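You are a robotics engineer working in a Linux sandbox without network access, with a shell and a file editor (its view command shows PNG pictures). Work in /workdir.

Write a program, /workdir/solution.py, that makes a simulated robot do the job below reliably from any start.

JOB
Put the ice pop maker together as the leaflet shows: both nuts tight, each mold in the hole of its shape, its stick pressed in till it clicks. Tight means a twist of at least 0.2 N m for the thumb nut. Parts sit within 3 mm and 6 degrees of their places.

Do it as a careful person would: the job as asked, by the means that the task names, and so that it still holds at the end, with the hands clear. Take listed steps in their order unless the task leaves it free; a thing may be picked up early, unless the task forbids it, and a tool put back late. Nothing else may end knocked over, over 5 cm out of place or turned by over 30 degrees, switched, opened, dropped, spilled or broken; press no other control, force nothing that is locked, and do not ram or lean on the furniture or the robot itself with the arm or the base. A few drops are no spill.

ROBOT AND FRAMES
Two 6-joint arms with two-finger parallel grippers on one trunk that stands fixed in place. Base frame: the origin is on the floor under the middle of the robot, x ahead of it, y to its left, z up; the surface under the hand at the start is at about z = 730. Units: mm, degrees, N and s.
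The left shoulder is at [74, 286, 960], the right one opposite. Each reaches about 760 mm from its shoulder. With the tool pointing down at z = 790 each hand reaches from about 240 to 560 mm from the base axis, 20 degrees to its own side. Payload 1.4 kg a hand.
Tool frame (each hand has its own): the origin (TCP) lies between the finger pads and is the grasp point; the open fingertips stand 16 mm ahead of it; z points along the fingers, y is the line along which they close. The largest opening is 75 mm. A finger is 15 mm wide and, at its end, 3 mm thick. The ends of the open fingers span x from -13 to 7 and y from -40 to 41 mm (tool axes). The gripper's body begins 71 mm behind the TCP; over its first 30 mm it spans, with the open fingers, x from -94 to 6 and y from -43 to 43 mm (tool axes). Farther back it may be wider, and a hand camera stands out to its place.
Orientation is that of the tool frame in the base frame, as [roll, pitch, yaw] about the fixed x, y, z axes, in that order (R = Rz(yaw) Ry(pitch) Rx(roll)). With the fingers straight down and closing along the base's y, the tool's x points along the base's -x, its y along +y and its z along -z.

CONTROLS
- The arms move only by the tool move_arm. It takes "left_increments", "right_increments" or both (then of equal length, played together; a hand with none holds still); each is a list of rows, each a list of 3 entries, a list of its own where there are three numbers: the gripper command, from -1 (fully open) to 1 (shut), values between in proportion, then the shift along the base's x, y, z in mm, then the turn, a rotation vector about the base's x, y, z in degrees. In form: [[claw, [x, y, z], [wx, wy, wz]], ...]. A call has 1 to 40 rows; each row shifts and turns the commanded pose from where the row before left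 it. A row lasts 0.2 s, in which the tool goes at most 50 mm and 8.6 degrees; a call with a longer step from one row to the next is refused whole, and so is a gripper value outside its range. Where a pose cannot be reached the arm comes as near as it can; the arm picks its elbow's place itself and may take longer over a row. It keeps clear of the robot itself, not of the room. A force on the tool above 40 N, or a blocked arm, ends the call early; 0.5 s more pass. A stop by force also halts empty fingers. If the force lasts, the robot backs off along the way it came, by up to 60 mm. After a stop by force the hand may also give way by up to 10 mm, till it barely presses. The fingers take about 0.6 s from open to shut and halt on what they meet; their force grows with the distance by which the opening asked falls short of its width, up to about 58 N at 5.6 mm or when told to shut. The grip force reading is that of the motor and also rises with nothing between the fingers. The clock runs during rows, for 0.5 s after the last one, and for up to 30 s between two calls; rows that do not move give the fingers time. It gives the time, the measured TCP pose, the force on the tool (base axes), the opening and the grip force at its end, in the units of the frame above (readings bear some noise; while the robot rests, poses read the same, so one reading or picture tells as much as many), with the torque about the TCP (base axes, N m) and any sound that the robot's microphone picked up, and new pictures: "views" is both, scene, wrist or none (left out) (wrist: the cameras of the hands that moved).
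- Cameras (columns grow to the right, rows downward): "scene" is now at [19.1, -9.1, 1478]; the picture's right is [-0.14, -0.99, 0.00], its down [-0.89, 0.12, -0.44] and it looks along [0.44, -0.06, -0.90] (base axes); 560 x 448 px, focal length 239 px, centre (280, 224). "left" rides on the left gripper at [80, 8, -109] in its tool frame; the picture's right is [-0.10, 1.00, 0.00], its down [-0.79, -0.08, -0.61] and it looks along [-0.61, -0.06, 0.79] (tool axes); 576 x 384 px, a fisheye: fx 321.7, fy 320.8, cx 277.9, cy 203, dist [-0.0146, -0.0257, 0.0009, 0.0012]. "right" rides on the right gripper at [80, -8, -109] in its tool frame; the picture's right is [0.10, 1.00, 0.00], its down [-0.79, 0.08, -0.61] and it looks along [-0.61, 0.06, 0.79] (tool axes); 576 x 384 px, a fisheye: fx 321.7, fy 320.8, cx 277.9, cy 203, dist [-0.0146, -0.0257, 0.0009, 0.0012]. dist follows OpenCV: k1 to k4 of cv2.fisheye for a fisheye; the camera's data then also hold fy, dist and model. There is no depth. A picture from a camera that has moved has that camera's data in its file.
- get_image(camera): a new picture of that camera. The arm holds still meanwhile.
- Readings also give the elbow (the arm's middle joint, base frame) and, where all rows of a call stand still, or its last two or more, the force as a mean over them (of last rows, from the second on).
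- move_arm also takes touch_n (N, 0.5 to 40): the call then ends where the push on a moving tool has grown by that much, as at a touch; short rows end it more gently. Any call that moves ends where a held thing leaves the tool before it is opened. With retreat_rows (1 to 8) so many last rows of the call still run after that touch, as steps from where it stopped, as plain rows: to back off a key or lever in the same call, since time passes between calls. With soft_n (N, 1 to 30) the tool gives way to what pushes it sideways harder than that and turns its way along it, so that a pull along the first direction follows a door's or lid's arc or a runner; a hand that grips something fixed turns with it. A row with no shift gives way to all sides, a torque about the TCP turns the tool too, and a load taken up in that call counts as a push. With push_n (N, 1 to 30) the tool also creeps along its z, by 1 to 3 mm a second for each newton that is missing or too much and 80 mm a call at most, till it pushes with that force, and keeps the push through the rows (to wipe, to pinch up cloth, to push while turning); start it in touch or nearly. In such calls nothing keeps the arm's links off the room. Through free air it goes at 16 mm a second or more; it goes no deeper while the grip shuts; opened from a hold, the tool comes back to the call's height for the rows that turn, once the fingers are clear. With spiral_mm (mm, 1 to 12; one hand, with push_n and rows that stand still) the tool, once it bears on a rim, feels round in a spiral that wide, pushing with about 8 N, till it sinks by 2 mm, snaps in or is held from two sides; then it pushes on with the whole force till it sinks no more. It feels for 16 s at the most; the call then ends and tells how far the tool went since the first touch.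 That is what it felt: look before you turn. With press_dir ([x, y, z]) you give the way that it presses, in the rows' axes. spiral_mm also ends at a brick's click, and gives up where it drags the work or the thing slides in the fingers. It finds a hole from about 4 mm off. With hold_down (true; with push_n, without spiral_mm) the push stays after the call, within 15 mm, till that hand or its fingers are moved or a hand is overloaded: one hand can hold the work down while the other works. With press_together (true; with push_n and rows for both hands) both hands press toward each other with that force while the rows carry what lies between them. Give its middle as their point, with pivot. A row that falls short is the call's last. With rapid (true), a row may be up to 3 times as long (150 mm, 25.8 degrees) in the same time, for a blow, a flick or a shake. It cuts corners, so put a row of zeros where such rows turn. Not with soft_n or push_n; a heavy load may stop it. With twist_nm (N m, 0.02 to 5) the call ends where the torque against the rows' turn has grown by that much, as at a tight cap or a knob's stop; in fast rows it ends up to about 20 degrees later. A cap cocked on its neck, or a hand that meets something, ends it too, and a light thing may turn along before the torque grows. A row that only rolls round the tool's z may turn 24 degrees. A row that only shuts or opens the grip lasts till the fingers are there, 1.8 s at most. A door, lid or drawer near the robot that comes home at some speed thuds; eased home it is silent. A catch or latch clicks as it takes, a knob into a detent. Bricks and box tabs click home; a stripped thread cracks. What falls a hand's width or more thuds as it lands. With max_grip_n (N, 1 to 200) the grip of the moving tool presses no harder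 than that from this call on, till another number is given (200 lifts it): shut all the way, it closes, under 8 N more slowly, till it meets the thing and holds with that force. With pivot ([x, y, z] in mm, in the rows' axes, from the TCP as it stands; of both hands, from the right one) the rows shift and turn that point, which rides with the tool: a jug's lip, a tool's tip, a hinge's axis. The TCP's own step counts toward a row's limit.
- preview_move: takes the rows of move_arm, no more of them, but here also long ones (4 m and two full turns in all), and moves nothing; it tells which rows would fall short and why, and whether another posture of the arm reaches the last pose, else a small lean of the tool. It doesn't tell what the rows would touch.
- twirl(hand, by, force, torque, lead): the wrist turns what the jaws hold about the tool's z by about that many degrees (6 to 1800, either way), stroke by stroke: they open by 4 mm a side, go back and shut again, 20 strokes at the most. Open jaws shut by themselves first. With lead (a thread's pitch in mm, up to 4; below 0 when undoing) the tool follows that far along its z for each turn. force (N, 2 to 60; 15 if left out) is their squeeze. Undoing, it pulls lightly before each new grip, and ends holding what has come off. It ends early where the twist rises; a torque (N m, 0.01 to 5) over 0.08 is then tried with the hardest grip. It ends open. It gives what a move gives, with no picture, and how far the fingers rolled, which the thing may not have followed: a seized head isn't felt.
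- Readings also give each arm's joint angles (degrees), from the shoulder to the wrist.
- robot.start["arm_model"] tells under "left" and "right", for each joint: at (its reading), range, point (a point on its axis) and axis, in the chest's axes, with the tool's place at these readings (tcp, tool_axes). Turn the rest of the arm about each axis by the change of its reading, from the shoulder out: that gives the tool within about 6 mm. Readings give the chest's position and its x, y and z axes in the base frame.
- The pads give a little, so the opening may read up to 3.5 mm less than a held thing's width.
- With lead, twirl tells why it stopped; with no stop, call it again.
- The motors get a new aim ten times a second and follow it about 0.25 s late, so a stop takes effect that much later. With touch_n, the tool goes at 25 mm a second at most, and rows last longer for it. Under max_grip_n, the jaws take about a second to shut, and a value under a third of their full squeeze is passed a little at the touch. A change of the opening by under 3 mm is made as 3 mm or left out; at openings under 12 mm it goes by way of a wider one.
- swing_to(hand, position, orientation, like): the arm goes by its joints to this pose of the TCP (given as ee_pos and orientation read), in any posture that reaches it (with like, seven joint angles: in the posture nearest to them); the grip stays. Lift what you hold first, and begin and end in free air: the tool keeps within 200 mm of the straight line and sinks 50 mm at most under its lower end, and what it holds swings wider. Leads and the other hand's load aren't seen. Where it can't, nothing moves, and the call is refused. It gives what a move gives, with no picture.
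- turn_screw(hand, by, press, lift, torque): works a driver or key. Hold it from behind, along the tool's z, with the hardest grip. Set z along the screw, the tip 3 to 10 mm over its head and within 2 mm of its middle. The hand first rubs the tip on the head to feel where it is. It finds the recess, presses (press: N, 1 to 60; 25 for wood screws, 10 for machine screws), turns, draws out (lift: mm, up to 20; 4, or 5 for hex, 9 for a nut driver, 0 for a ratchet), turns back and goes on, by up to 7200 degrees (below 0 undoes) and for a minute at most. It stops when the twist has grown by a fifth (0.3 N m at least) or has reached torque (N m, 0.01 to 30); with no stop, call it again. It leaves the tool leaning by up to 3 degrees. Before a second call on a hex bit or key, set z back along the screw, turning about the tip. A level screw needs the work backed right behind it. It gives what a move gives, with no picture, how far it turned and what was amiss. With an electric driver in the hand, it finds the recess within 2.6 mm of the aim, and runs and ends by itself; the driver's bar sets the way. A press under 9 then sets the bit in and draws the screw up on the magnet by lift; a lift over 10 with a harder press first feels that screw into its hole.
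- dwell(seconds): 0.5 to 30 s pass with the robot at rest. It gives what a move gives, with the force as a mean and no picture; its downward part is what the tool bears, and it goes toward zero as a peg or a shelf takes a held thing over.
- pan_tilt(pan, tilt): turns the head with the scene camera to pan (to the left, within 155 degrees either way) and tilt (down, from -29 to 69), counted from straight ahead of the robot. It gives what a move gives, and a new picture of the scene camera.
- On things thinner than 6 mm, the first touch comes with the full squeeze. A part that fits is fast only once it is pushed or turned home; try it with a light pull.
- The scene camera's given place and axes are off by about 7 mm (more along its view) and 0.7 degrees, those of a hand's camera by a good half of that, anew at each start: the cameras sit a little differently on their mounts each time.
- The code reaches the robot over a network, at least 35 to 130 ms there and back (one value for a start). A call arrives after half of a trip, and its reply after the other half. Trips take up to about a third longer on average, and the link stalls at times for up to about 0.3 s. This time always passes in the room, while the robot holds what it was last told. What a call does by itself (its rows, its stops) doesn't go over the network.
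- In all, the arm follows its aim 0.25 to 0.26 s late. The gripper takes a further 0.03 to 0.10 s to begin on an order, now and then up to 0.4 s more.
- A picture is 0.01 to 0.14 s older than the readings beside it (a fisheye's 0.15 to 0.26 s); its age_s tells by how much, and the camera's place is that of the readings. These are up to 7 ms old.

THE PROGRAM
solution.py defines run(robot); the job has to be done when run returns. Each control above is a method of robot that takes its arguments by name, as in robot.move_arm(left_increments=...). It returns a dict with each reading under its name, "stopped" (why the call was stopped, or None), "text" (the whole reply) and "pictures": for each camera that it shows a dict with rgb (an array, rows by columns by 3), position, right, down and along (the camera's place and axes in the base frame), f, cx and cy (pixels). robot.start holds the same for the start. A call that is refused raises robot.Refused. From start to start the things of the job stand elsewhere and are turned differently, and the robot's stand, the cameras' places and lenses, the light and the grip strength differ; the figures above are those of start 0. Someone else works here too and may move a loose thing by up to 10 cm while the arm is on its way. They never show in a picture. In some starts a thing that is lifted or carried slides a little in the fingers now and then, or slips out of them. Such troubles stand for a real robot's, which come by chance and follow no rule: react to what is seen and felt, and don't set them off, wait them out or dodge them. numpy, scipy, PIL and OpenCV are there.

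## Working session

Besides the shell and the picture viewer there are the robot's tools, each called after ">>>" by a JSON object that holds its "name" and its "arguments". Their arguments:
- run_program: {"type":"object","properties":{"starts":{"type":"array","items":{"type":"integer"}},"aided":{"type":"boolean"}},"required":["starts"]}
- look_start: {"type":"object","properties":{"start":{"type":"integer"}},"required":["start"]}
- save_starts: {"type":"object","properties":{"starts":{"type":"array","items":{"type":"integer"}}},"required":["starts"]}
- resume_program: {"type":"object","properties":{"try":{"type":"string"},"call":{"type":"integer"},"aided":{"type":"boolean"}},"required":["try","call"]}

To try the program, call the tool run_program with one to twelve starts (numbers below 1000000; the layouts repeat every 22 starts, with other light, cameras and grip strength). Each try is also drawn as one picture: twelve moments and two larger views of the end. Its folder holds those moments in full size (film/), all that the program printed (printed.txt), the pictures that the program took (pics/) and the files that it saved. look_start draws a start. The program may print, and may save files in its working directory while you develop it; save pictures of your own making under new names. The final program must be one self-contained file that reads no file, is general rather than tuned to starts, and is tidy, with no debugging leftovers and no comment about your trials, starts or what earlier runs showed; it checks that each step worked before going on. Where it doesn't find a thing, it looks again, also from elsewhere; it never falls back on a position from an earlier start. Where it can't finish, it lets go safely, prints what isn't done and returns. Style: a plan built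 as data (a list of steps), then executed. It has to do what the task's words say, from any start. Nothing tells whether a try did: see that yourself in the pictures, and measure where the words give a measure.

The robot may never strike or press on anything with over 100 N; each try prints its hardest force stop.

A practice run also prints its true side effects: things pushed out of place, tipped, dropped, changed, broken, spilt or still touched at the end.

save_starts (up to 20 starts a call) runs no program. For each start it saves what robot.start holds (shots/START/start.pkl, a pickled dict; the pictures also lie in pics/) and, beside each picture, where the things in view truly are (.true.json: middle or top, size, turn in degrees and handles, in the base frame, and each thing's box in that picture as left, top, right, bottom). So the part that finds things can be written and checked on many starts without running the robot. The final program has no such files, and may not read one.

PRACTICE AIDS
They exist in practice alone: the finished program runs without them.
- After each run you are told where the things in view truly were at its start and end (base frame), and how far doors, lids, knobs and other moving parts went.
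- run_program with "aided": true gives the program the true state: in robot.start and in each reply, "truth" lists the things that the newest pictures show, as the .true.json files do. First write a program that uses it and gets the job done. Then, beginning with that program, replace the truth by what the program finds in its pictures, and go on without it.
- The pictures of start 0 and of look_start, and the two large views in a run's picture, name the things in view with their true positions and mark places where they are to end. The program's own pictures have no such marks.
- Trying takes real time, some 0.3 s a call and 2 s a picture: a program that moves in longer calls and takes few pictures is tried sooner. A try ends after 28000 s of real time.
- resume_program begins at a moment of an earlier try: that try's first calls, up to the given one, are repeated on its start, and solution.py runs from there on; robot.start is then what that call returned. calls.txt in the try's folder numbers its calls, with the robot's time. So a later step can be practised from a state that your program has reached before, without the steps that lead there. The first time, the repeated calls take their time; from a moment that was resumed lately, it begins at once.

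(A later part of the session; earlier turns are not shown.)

```bash
cd /workdir; ls; wc -l src/*.py
```

```text
dev
pics
runs
shots
solution.py
src
start0
v
   156 src/a_geom.py
   147 src/b_shapes.py
   101 src/b_things.py
   174 src/c_camera.py
   463 src/d_world.py
   186 src/e_find.py
   127 src/f_space.py
   219 src/g_rig.py
   176 src/h_survey.py
   120 src/i_grasps.py
   364 src/j_planner.py
    79 src/k_seats.py
   301 src/l_handling.py
   241 src/m_fitting.py
   179 src/n_job.py
     8 src/o_run.py
  3041 total
```

```bash
cd /workdir; cat src/a_geom.py src/b_things.py
```

```text
"""Assembles the ice pop maker: stands, plate, nuts, molds and sticks, in the leaflet's order.

Every picture refines one estimate of the arms' errors and of the parts' poses, by fitting models
of the parts to their edges. Grasps and paths are chosen against that estimate.
Units are mm, degrees and N; a pose is a 4 x 4 matrix.
"""
import collections
import contextlib
import copy
import functools
import itertools
import math

import cv2
import numpy as np
from scipy.sparse import coo_matrix
from scipy.sparse.csgraph import dijkstra
from scipy.spatial import ConvexHull, cKDTree
from scipy.spatial.distance import cdist
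from scipy.spatial.transform import Rotation

# ------------------------------------------------------------------ poses and arm kinematics

RAD = math.pi / 180
X, Y, Z = np.eye(3)
DOWN = np.diag([-1.0, 1.0, -1.0])
HANDS = ("left", "right")
SIDE = {"left": -1, "right": 1}
OTHER = {"left": "right", "right": "left"}
ARM_FOOT = {hand: np.array([60.0, -300.0 * side, 960.0]) for hand, side in SIDE.items()}
JOINT_RANGE = np.array([[-148, 173], [-55, 118], [2, 173], [-88, 88], [2, 178], [-118, 118]], float)
UPPER_ARM, FOREARM, WRIST = 264.0, np.array([245.0, 0.0, 60.0]), 74.0
WRIST_TO_TCP = np.array([44.0, 0.0, 166.3])
PAD, FINGERTIP, FULL_OPEN = np.array([-1.0, 0, 9]), np.array([0.6, 0, 15.5]), 75.0


def norm(v):
    return np.sqrt(np.einsum("...i,...i", v, v))


def unit(v):
    return v / np.maximum(norm(v), 1e-12)[..., None]


def skew(v):
    return np.array([[0.0, -v[2], v[1]], [v[2], 0.0, -v[0]], [-v[1], v[0], 0.0]])


def turn(rotation_vector):
    return cv2.Rodrigues(np.asarray(rotation_vector, float) * RAD)[0]


def turn_of(R):
    return Rotation.from_matrix(R).as_rotvec(degrees=True)


def rot(axis, degrees):
    """Turns about a unit axis, for one angle or an array of them."""
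    a, K = np.asarray(degrees, float)[..., None, None] * RAD, skew(axis)
    return np.eye(3) + np.sin(a) * K + (1 - np.cos(a)) * (K @ K)


def pose(R=np.eye(3), at=(0, 0, 0)):
    T = np.zeros(np.broadcast_shapes(np.shape(R)[:-2], np.shape(at)[:-1]) + (4, 4))
    T[..., :3, :3], T[..., :3, 3], T[..., 3, 3] = R, at, 1
    return T


def invert(T):
    R = np.swapaxes(T[..., :3, :3], -1, -2)
    return pose(R, -(R @ T[..., :3, 3:])[..., 0])


def apply(T, points):
    """Points (3, or n x 3) as moved by a pose, or by each of an array of poses."""
    points = np.asarray(points, float)
    if points.ndim == 1:
        return T[..., :3, :3] @ points + T[..., :3, 3]
    return points @ np.swapaxes(T[..., :3, :3], -1, -2) + T[..., None, :3, 3]


def shifted(T, by):
    return pose(T[..., :3, :3], T[..., :3, 3] + by)


def twist(change, about=np.zeros(3)):
    """The pose that shifts by change[:3] and turns by change[3:] about a point."""
    R = turn(change[3:])
    return pose(R, change[:3] + about - R @ about)


def carried(change_about, about):
    """The matrix that restates a small shift and turn about one point as one about another."""
    return np.block([[np.eye(3), skew(change_about - about) * RAD], [np.zeros((3, 3)), np.eye(3)]])


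def in_axes(R):
    return np.kron(np.eye(2), R)


def gap(A, B):
    """The shift and the turn that lead from pose A to pose B."""
    return B[:3, 3] - A[:3, 3], turn_of(B[:3, :3] @ A[:3, :3].T)


def between(A, B, mm, degrees):
    """Poses along the straight way from A to B, B included, at most mm and degrees apart."""
    shift, rotation = gap(A, B)
    n = max(1, math.ceil(max(norm(shift) / mm, norm(rotation) / degrees)))
    return [pose(turn(rotation * i / n) @ A[:3, :3], A[:3, 3] + shift * i / n) for i in range(1, n + 1)]


def angle(a, b):
    return math.degrees(math.acos(np.clip(unit(a) @ unit(b), -1, 1)))


def azimuth(v):
    return math.degrees(math.atan2(v[1], v[0]))


def links(hand, q):
    """At joint angles q (... x 6): the tool's pose, a point on each joint's axis, and the axes."""
    side = SIDE[hand]
    swing, lift, elbow, bend, lean, roll = np.moveaxis(q, -1, 0)
    R1 = rot(Z, side * swing)
    R4 = R1 @ rot(Y, lift + elbow + bend - 180)
    tool = R4 @ rot(X, -side * (lean - 90)) @ rot(Z, -side * roll) @ DOWN
    steps = [ARM_FOOT[hand] + 0 * R1[..., 0], 20 * R1[..., 0], UPPER_ARM * (R1 @ rot(Y, lift))[..., 2],
             R1 @ rot(Y, lift + elbow - 90) @ FOREARM, -WRIST * R4[..., 2], 0 * R1[..., 0]]
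    points = np.cumsum(np.stack(steps, -2), -2)
    axes = np.stack([side * R1[..., 2], *[R1[..., 1]] * 3, -side * R4[..., 0], side * tool[..., 2]], -2)
    return pose(tool, points[..., 5, :] + tool @ WRIST_TO_TCP), points, axes


def joints(hand, T):
    """Joint angles for tool poses (... x 4 x 4), and the degrees left to the nearest limit."""
    side, R = SIDE[hand], T[..., :3, :3]
    wrist = T[..., :3, 3] - R @ WRIST_TO_TCP - ARM_FOOT[hand]
    swing = np.arctan2(wrist[..., 1], wrist[..., 0])
    c, s = np.cos(swing)[..., None], np.sin(swing)[..., None]
    M = R @ DOWN
    out, across, up = c * M[..., 0, :] + s * M[..., 1, :], c * M[..., 1, :] - s * M[..., 0, :], M[..., 2, :]
    pitch = np.arctan2(out[..., 2], up[..., 2])
    lean = np.arcsin(np.clip(-across[..., 2], -1, 1))
    roll = np.arctan2(across[..., 0], across[..., 1])
    reach = np.hypot(wrist[..., 0], wrist[..., 1]) + WRIST * np.sin(pitch) - 20
    rise = wrist[..., 2] + WRIST * np.cos(pitch)
    fore = norm(FOREARM)
    cosine = (reach ** 2 + rise ** 2 - UPPER_ARM ** 2 - fore ** 2) / (2 * UPPER_ARM * fore)
    bend = np.arccos(np.clip(cosine, -1, 1))
    lift = np.arctan2(reach, rise) - np.arctan2(fore * np.sin(bend), UPPER_ARM + fore * np.cos(bend))
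    elbow = bend + math.atan2(FOREARM[2], FOREARM[0])
    q = np.stack([side * swing, lift, elbow, (pitch - lift - elbow) % (2 * math.pi) - math.pi,
                  math.pi / 2 - side * lean, -side * roll], -1) / RAD
    room = np.minimum(q - JOINT_RANGE[:, 0], JOINT_RANGE[:, 1] - q).min(-1)
    return q, np.minimum(room, np.where(cosine < 1, bend / RAD - 14, -14 - 100 * (cosine - 1)))
# ------------------------------------------------------------------ the things and the robot

TABLE = 730.0
FORMS = {"round": ("red", 40, 40, 20), "square": ("yellow", 36, 36, 8), "flat": ("green", 48, 26, 8)}
HOLES = [(form, side * np.array([x, 43.0, 0])) for form, x in (("round", 66), ("square", 0), ("flat", -66))
         for side in (1, -1)]
STUD_X, SOCKET_FLOOR, SOCKET_TOP, STAND_TOP, STUD_TOP, PLATE_TOP = 118.0, 20.0, 35.0, 71.0, 88.0, 5.0
COLLAR, MOLD_TOP, PLUG, CAP, STICK_TOP, NUT_TOP = 72.2, 89.0, 55.4, 62.4, 108.0, 18.5
BOARD_TOP, RACK_TOP = 8.0, 71.4
RACK_HOLES = [np.array([x, y, RACK_TOP]) for x in (-75, 0, 75) for y in (15, 90)]


def section(form, grown, z, centre=(0, 0)):
    length, width, radius = FORMS[form][1:]
    return ring(length + 2 * grown, width + 2 * grown, radius + grown, z, centre)


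def loft(form, *levels):
    return np.vstack([section(form, grown, z) for grown, z in levels])


def mold_shape(form):
    solids = [loft(form, (-4.6, 0), (0, COLLAR)), loft(form, (0, COLLAR), (0, MOLD_TOP)),
              loft(form, (4, COLLAR), (4, COLLAR + 2.7))]
    return Shape(FORMS[form][0], solids, rims=[section(form, -2.1, MOLD_TOP)])


def stick_shape(form):
    outline = [(7.6, CAP + 4)] + [(2.8 + 7.8 * math.cos(a), 99.9 + 7.8 * math.sin(a))
                                  for a in np.linspace(0, math.pi / 2, 5)]
    handle = np.vstack([block((-x, x), (-5.5, 5.5), (z,)) for x, z in outline])
    plug = loft(form, (-4.7, PLUG), (-3, PLUG + 2.5), (-3, CAP))
    return Shape(FORMS[form][0], [slab(10, 3, 0, PLUG), plug, loft(form, (2, CAP), (2, CAP + 4)), handle])


def plate_shape():
    return Shape("white", [slab(272, 154, 0, PLATE_TOP, 12), slab(47, 11, PLATE_TOP, 22.5)],
                 rims=[ring(6.8, 6.8, 3.4, PLATE_TOP, (x, 0)) for x in (STUD_X, -STUD_X)],
                 holes=[section(form, 0.5, PLATE_TOP, at) for form, at in HOLES], step=4)


def base_shape():
    body = [ring(280 - 2 * inset, 160 - 2 * inset, max(7 - inset, 0.5), z)
            for inset, low in ((0, 9), (1.2, 4.5), (4.5, 1.2), (9, 0)) for z in (low, 22.5 - low)]
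    sockets = [(x, 0) for x in (STUD_X, -STUD_X)]
    return Shape("sky", [np.vstack(body)] + [slab(21, 65, 22.5, SOCKET_TOP, 0, at) for at in sockets],
                 rims=[ring(14, 58, 0, SOCKET_TOP, at) for at in sockets])


def rack_shape():
    solids = [slab(288.5, 269, 0, BOARD_TOP), block((-110, 110), (-20, 125), (RACK_TOP - 4.5, RACK_TOP))]
    solids += [block((102 * end, 110 * end), (-20, 125), (BOARD_TOP, RACK_TOP - 4.5)) for end in (1, -1)]
    solids += [slab(66.8, 22.5, BOARD_TOP, 20.4, 0, (x, -80)) for x in (0, 95)]
    return Shape("wood", solids, rims=[ring(14.6, 14.6, 7.3, RACK_TOP, at) for at in RACK_HOLES], step=5)


SHAPES = {
    "base": base_shape(),
    "plate": plate_shape(),
    "rack": rack_shape(),
    "board": Shape("wood", [slab(288.5, 278.5, 0, BOARD_TOP)]
                   + [slab(10, 120, BOARD_TOP, 20, 0, (x, 65)) for x in (100, -100)], step=5),
    "leaflet": Shape("white", [np.vstack([block((0, 4), (-210, 210), (2,)), block((157, 161), (-210, 210), (260,))])],
                     step=10),
    "platform": Shape("dark", [block((-80, 162), (-432, 432), (794, 859))], step=10,
                      fitted=lambda points: (points[:, 0] > 161) & (abs(points[:, 1]) < 400)),
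    "stand": Shape("white", [slab(12.1, 56, 0, STAND_TOP), slab(5, 5, STAND_TOP, STUD_TOP, 2.5)]),
    "nut": Shape("blue", [slab(25, 25, 0, NUT_TOP, 12.5)]),
    **{form + " mold": mold_shape(form) for form in FORMS},
    **{form + " stick": stick_shape(form) for form in FORMS},
}
FIXTURES = ("leaflet", "platform")
PARTS = [kind for kind in SHAPES if kind not in ("base", "rack", "board", "plate", *FIXTURES)]
SHAPES["assembly"] = Shape("white", [slab(272, 154, 22, 96, 12), slab(184, 130, 96, 158, 12)], step=8)


def finger_shape(side):
    """A finger in the tool's frame, its pad in the plane y = 0."""
    levels = [block(xs, (side * inner, side * outer), (z,)) for z, xs, inner, outer in (
        (15.5, (-4.5, 5.8), 0, 2.6), (12.5, (-8.5, 5.9), 0, 3.3), (-7.6, (-23, 5.1), 0, 7.2),
        (-33, (-53.2, 7), 3.1, 14.8), (-47, (-85, 7.5), 4, 21), (-66, (-94, 8), 4, 23))]
    return Shape("dark", [np.vstack(pair) for pair in zip(levels, levels[1:])], step=1.5)


ARM_BALL, UPPER_BALLS = 44.0, 10
FINGERS = {side: finger_shape(side) for side in (1, -1)}
PALM = Shape("dark", [block((-94, 6), (-44, 44), (-84, -58)), block((-94, -74), (-20, 20), (-106, -84)),
                      slab(60, 60, -170, -84, 30, (-44, 0))], step=8)
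CAMERA = Shape("dark", [block((62, 96), (-25, 25), (-134, -99)), block((-20, 62), (-16, 16), (-128, -108))], step=8)
MAST = Shape("dark", [slab(80, 80, 860, 1500, 40, (-26, 0))], step=50)


def arm_balls(hand, q):
    """The centres of balls that fill an arm, each of radius ARM_BALL."""
    _, points, axes = links(hand, q)
    foot, shoulder, elbow, bend, wrist, _ = np.moveaxis(points, -2, 0)
    along = unit(bend - elbow)
    knuckle = elbow + 58 * np.cross(along, axes[..., 1, :]) + 14 * along
    spans = ((foot - 60 * Z, shoulder, 2), (shoulder, elbow, 8), (elbow, knuckle, 2), (knuckle, bend, 8),
             (bend, wrist, 3), (wrist, wrist + 45 * SIDE[hand] * axes[..., 4, :], 2))
    return np.concatenate([np.linspace(a, b, count, axis=-2) for a, b, count in spans], -2)
```

```bash
cd /workdir; cat src/f_space.py src/g_rig.py
```

```text
# ------------------------------------------------------------------ room to move

ROOMY = 30.0


def distances(shape, points, within):
    """The least distance from a shape for each row of points."""
    return shape.distance(points.reshape(-1, 3), within).reshape(len(points), -1).min(1)


def separation(a, b, relative):
    """The distance of shape a, at each of its poses in b's frame, from shape b; ROOMY at most."""
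    return np.concatenate([np.minimum(distances(b, apply(batch, a.probes), ROOMY),
                                      distances(a, apply(invert(batch), b.probes), ROOMY))
                           for batch in np.array_split(relative, 1 + len(relative) // 300)])


def hand_pieces(opening):
    """The pieces of a hand: shape, pose in the tool's frame, and the extra room that each is given."""
    fingers = [(FINGERS[side], pose(at=np.multiply.outer(opening, Y) * side / 2), 0) for side in (1, -1)]
    return fingers + [(PALM, np.eye(4), 3), (CAMERA, np.eye(4), 3)]


def hand_room(poses, openings, things):
    """The room between a hand at each of some poses and some shapes, each with its pose."""
    return np.min([separation(piece, shape, invert(T) @ poses @ local) - extra
                   for piece, local, extra in hand_pieces(openings) for shape, T in things], 0)


class Space:
    """What stands in the way of one arm. The other arm counts unless it is to make way."""

    def __init__(self, world, hand, without=(), alone=False):
        self.arm, self.balls, self.floor = world.arms[hand], np.zeros((0, 3)), world.floor
        self.things = [(MAST, np.eye(4))] + [
            (body.shape, body.T) for body in world.bodies
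            if body not in without and body.arm is not self.arm and not (alone and body.arm)]
        if not alone:
            other = world.arms[OTHER[hand]]
            self.add_arm(other, other.T, other.opening)

    def add_arm(self, arm, T, opening):
        self.things += [(shape, T @ local) for shape, local, _ in hand_pieces(opening)]
        self.balls = arm.balls(arm.solve(T)[0])
        return self

    def near(self, centres, radius):
        """The things that balls of that radius may come near, each with the indices of those balls."""
        for shape, T in self.things:
            local = (centres - T[:3, 3]) @ T[:3, :3]
            which = np.flatnonzero(norm(local - local.clip(shape.low, shape.high)) < radius + ROOMY)
            if len(which):
                yield shape, T, which, local[which]

    def piece_room(self, piece, poses):
        """The room that a shape has at each of some poses."""
        room = np.minimum((poses[:, 2, :3] @ piece.probes.T).min(1) + poses[:, 2, 3] - self.floor, ROOMY)
        for shape, T, which, _ in self.near(apply(poses, piece.centre), piece.radius):
            room[which] = np.minimum(room[which], separation(piece, shape, invert(T) @ poses[which]))
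        return room

    def room(self, poses, opening=None, load=None):
        """The room that the arm has with its tool at each of some poses. load is a shape and its grip."""
        arm, poses = self.arm, np.asarray(poses)
        pieces = hand_pieces(arm.opening if opening is None else opening) + ([(*load, 0)] if load else [])
        q = arm.solve(poses)[0]
        balls, close = arm.balls(q), np.flatnonzero(poses[:, 0, 3] < 330)
        others = np.concatenate([balls[:, :UPPER_BALLS], np.tile(self.balls, (len(poses), 1, 1))], 1)
        room = np.full(len(poses), ROOMY)
        for piece, local, extra in pieces:
            own = poses @ local
            to_arms = distances(piece, apply(invert(own), others), ARM_BALL + ROOMY) - ARM_BALL
            room = np.minimum(room, np.minimum(self.piece_room(piece, own) - extra, to_arms))
            if len(close):  # The arm's controller keeps clear of the platform by the readings, not by the truth.
                own = (links(arm.hand, q)[0] @ local)[close]
                room[close] = np.minimum(room[close], separation(piece, SHAPES["platform"], own) - 2 - extra)
        moving = balls[:, 4:]
        centres, ball_room = moving.reshape(-1, 3), moving[..., 2].ravel() - self.floor
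        for shape, _, which, local in self.near(centres, ARM_BALL):
            ball_room[which] = np.minimum(ball_room[which], shape.distance(local, ARM_BALL + ROOMY))
        if len(self.balls):
            ball_room = np.minimum(ball_room, cdist(centres, self.balls).min(1) - ARM_BALL)
        return np.minimum(room, ball_room.reshape(len(poses), -1).min(1) - ARM_BALL)

    def way(self, corners, load, wanted):
        """Whether the arm is free on straight lines between joint angles; near the ends it needs less room."""
        q = np.vstack([corners[:1]] + [np.linspace(a, b, 2 + int(strides(self.arm.hand, a, b) * 2.5))[1:]
                                       for a, b in zip(corners, corners[1:])])
        poses = self.arm.nearly(q)
        room = self.room(poses, load=load)
        gone = np.r_[0, np.cumsum(norm(np.diff(poses[:, :3, 3], axis=0)))]
        needed = np.minimum(np.minimum(room[0] - 1.5 + 0.1 * gone, room[-1] - 1.5 + 0.1 * (gone[-1] - gone)), wanted)
        return (room >= needed).all()

    def route(self, T, wanted=20):
        """Joint angles through which the tool gets to T without touching anything, or None."""
        arm = self.arm
        load = arm.load and (arm.load.shape, arm.load.grip)
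        goal = arm.solve(T)[0]
        if self.way(np.array([arm.q, goal]), load, wanted):
            return [arm.q, goal]
        count, routes = 200, []
        ends = np.array([arm.T, T])
        rise = CHANCE.uniform(0, 1, (count, 1)) * np.maximum(1030 - ends[:, 2, 3], 90)
        back = CHANCE.uniform(0, 1, (count, 2, 1)) ** 2 * 120 * ends[:, :3, 2]
        aside = CHANCE.normal(size=(count, 2, 3)) * CHANCE.choice((0, 0, 45), (count, 2, 1)) * (1, 1, 0)
        vias, slack = arm.solve(pose(ends[:, :3, :3], ends[:, :3, 3] + rise[..., None] * Z - back + aside))
        for k, (first, second) in enumerate(vias):
            if slack[k].min() > 0:
                routes.append([arm.q, first, second, goal])
            middle = (arm.q + goal) / 2 + CHANCE.normal(size=6) * (25, 25, 25, 30, 25, 15) * CHANCE.uniform(0.2, 1.2)
            if arm.solve(arm.nearly(middle))[1] > 3 and (abs(arm.solve(arm.nearly(middle))[0] - middle) < 1).all():
                routes += [[arm.q, middle, goal]] + [[arm.q, first, middle, second, goal]] * int(slack[k].min() > 0)
        routes.sort(key=lambda route: sum(strides(arm.hand, a, b) for a, b in zip(route, route[1:])))
        inner = np.vstack([route[1:-1] for route in routes])
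        rooms = np.split(self.room(arm.nearly(inner), load=load), np.cumsum([len(route) - 2 for route in routes]))
        for route, room in zip(routes, rooms):
            if room.min() >= wanted and self.way(np.array(route), load, wanted):
                return route
        return self.route(T, wanted / 2) if wanted > 6 else None


def strides(hand, a, b):
    """How many rows of a call the way between two sets of joint angles takes at an easy pace."""
    poses = links(hand, np.linspace(a, b, 5))[0]
    cosines = ((poses[1:, :3, :3] * poses[:-1, :3, :3]).sum((1, 2)) - 1) / 2
    return max(norm(np.diff(poses[:, :3, 3], axis=0)).max() / 9, np.arccos(cosines.clip(-1, 1)).max() / RAD / 1.8)
# ------------------------------------------------------------------ moving and looking

LENS = np.array([80.0, 0, -109])
SIGHT = rot(Y, -20) @ Z
PARKED = np.array([-58.0, -8, 92, 82, 90, 0])
# By so many degrees a joint comes to rest short of its aim, while so much of its former lag is lost.
FRICTION, FADING = np.array([0.17, 0.35, 0.27, 0.24, 0.2, 0.16]), np.array([0.4, 0.5, 0.55, 0.2, 0.1, 0.1])


class Failure(Exception):
    """Something did not work out; the step that it belongs to is begun again."""


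class NoWay(Failure):
    """An arm has stayed where it was, for want of a free way."""


def in_sight(world, T, points, without=()):
    """Which points the camera of a hand at pose T would show."""
    x, y, z = (apply(invert(T), points) - LENS).T
    seen = (z > 0) & (-x > 0.1 * z) & (-x < 0.62 * z) & (abs(y) < 0.8 * z)
    eye = apply(T, LENS)
    for body in world.bodies:
        i = np.flatnonzero(seen & (body not in without))
        seen[i] = depth_of(body.shape, body.T, eye, unit(points[i] - eye)) > norm(points[i] - eye) - 3
    return seen


class Rig:
    """The robot, with the estimate that its readings and pictures feed."""

    def __init__(self, robot):
        self.robot, self.reply = robot, robot.start
        self.forget()
        self.aims = {hand: arm.reading for hand, arm in self.arms.items()}
        self.openings = {hand: FULL_OPEN for hand in HANDS}
        self.trips = {hand: 9 for hand in HANDS}

    def forget(self):
        self.world = World(self.reply)
        self.arms, self.looks = self.world.arms, {hand: 0 for hand in HANDS}

    def call(self, name, **options):
        try:
            self.reply = getattr(self.robot, name)(**options)
        except self.robot.Refused as refusal:
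            raise Failure(f"a call was refused: {refusal}") from None
        self.world.read(self.reply)
        if any(sound in str(self.reply.get("heard")) for sound in ("snap", "click")):
            for stick, arm in itertools.product(self.world.all("stick"), self.arms.values()):
                stick.clicked |= norm(apply(stick.T, 80 * Z) - arm.T[:3, 3]) < 35
        return self.reply

    def check_loads(self):
        """Fails if the fingers that held a thing have shut on nothing."""
        for arm in self.arms.values():
            body = arm.load
            if body and arm.opening < min(arm.span / 2, 4):
                self.world.put(body, shifted(body.T, (TABLE + 20 - body.centre[2]) * Z), np.ones(6))
                body.doubted = True
                raise Failure(f"the {body.kind} has slipped out of the {arm.hand} hand")

    def row(self, hand, A, B):
        shift, rotation = gap(A, B)
        return [float(np.clip(1 - 2 * self.openings[hand] / FULL_OPEN, -1, 1)), shift.tolist(), rotation.tolist()]

    def play(self, hand, aims, **options):
        """Aims a hand's motors at some poses in turn; tells whether they went through all of them."""
        for first in range(0, len(aims), 40):
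            part = aims[first:first + 40]
            rows = [self.row(hand, A, B) for A, B in zip([self.aims[hand]] + part, part)]
            reply = self.call("move_arm", **{hand + "_increments": rows}, **options)
            through = not reply["stopped"] and not any("out of reach" in key for key in reply)
            self.aims[hand] = part[-1] if through else self.arms[hand].reading
            self.trips[hand] *= through
            self.check_loads()
            if not through:
                return False
        return True

    def aim_for(self, hand, T):
        """Where to aim the motors for the tool to go from where it is to the true pose T."""
        arm = self.arms[hand]
        goal, lag = joints(hand, arm.reading_for(T))[0], joints(hand, self.aims[hand])[0] - arm.q
        moving = 1 - np.exp(-abs(goal - arm.q) / 0.3)
        return links(hand, goal + lag + moving * (FRICTION * np.sign(goal - arm.q) - FADING * lag))[0]

    def strain(self, hand):
        """How far below the tool its motors are aimed."""
        return self.arms[hand].reading[2, 3] - self.aims[hand][2, 3]

    def steer(self, hand, corners, mm, degrees, rest=1, **options):
        """Aims the motors along straight lines through some poses, by so much a row at most."""
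        corners = [self.aims[hand], *corners]
        aims = [T for A, B in zip(corners, corners[1:]) for T in between(A, B, mm, degrees)]
        return self.play(hand, aims + aims[-1:] * rest, **options)

    def follow(self, hand, poses, degrees, **options):
        """Moves the tool through true poses that lie close together."""
        return self.steer(hand, [self.aim_for(hand, T) for T in poses], 20, degrees, **options)

    def slide(self, hand, T, pace=12, rest=1):
        """Moves the tool straight to T, by at most pace mm a row."""
        return self.steer(hand, [self.aim_for(hand, T)], pace, min(pace / 2, 6), rest)

    def settle(self, hand, T, mm=0.5, degrees=0.4, tries=4):
        """Takes out what the soft joints have left of the way to T."""
        for _ in range(tries):
            shift, rotation = gap(self.arms[hand].T, T)
            if norm(shift) < mm and norm(rotation) < degrees:
                break
            self.slide(hand, T)

    def relax(self, hand):
        """Aims the motors at where the tool is, so that it presses on nothing."""
        self.steer(hand, [self.arms[hand].reading], 12, 6, 0)

    def travel(self, hand, T, alone=True):
        """Takes the tool to T by a free way, as a rule after the other arm has made room."""
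        arm = self.arms[hand]
        if alone:
            self.park(OTHER[hand])
        route = Space(self.world, hand).route(T) if arm.solve(T)[1] > 0 else None
        if route is None:
            raise NoWay(f"the {hand} hand finds no free way")
        route[0], route[-1] = (joints(hand, each)[0] for each in (self.aims[hand], arm.reading_for(T)))
        aims = []
        for a, b in zip(route, route[1:]):
            count = strides(hand, a, b) + 2
            times = np.linspace(0, 1, 200)
            speeds = np.cumsum(np.minimum(np.minimum(times, 1 - times) * count / 2, 1) + 0.01)
            shares = np.interp(np.linspace(0, 1, math.ceil(count) + 1), times, speeds - speeds[0])[1:]
            aims += list(links(hand, a + (b - a) * (shares / shares[-1])[:, None])[0])
        if not self.steer(hand, aims, 49, 8.5, 0):
            raise Failure(f"the {hand} arm was stopped on its way: {self.reply['stopped']}")
        # A stop leaves the motors' aim unknown; it is where the tool comes to rest, on average, after a free trip.
        self.trips[hand] += 1
        aim = self.aims[hand]
        self.aims[hand] = twist(np.concatenate(gap(aim, arm.reading)) / self.trips[hand], aim[:3, 3]) @ aim

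    def park(self, hand):
        arm = self.arms[hand]
        if abs(arm.q - PARKED).max() > 5:
            self.travel(hand, arm.nearly(PARKED), alone=False)

    def open_to(self, hand, opening, **options):
        self.openings[hand] = min(opening, FULL_OPEN)
        self.play(hand, [self.aims[hand]] * 2, **options)

    def snap(self, hand):
        """A picture of a hand's camera, once the arm is at rest."""
        self.play(hand, [self.aims[hand]], views="wrist")
        return self.world.picture(hand, self.reply["pictures"][hand])

    def look(self, hand, wary=False):
        """Takes a picture and refines the estimate by it; wary, if what the hand holds has likely slid."""
        world, arm, pictures = self.world, self.arms[hand], [self.snap(hand)]
        self.looks[hand] += 1
        if arm.load:
            world.slip(arm.load)
        world.fit(pictures, with_fingers=self.looks[hand] < 5)
        if arm.load and arm.load.support < 0.5:
            world.slip(arm.load, 5)
            world.fit(pictures, [arm.load])
        if arm.load and (wary or arm.load.support < 0.5 or arm.load.evidence > 60):
            world.refit(pictures, arm.load, 1.2)
        world.watch(pictures)
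        return pictures

    def overview(self):
        """A picture of the head camera with both arms out of its way, and empty hands open for further looks."""
        for hand in HANDS:
            self.park(hand)
            if not self.arms[hand].load:
                self.open_to(hand, FULL_OPEN)
        return self.world.picture("scene", self.call("pan_tilt", pan=0, tilt=60)["pictures"]["scene"])

    def viewpoints(self, hand, targets, near, flattest, count=140):
        """Free poses, at random, from which a hand's camera looks at one of the targets."""
        arm, tries = self.arms[hand], 40 * count
        R = rot(Z, CHANCE.uniform(0, 360, tries)) @ rot(Y, CHANCE.uniform(0, 90, tries))
        R = R @ rot(Z, CHANCE.uniform(0, 360, tries)) @ DOWN
        sight, targets = R @ SIGHT, targets[CHANCE.integers(len(targets), size=tries)]
        poses = pose(R, targets - sight * CHANCE.uniform(near, 380, (tries, 1)) - R @ LENS)
        slope = np.arccos(-sight[:, 2]) / RAD
        poses = poses[(arm.solve(poses)[1] > 6) & (slope < flattest)][:3 * count]
        if len(poses):
            load = arm.load and (arm.load.shape, arm.load.grip)
            poses = poses[Space(self.world, hand).room(poses, load=load) > 24]
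        return poses[:count]

    def scan(self, hand, points, most, earlier=(), near=220, flattest=60):
        """Takes pictures until each of the points was seen from several sides, or so many are taken."""
        arm, pictures = self.arms[hand], []
        self.park(OTHER[hand])
        poses = self.viewpoints(hand, points, near, flattest)
        if not len(poses):
            return pictures
        to_eyes = apply(poses, LENS)[:, None] - points
        worth = np.array([in_sight(self.world, T, points) for T in poses]) * np.minimum(290 / norm(to_eyes), 1) ** 2

        def discount(T):
            to_eye = apply(T, LENS) - points
            apart = np.arccos((unit(to_eyes) * unit(to_eye)).sum(-1).clip(-1, 1)) / RAD
            worth[:] *= 1 - in_sight(self.world, T, points) * (norm(to_eye) < 420) * (1 - 0.5 * ramp(apart, 10, 45))

        for picture in earlier:
            if picture.name in HANDS:
                discount(picture.tool)
        for _ in range(most + 2):
            if len(pictures) == most or worth.sum(1).max() < 0.02 * len(points):
                break
            best = (worth.sum(1) / (1 + 0.002 * abs(arm.solve(poses)[0] - arm.q).max(1))).argmax()
            worth[best] = 0
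            with contextlib.suppress(NoWay):
                self.travel(hand, poses[best])
                pictures += self.look(hand)
                discount(poses[best])
        return pictures
```

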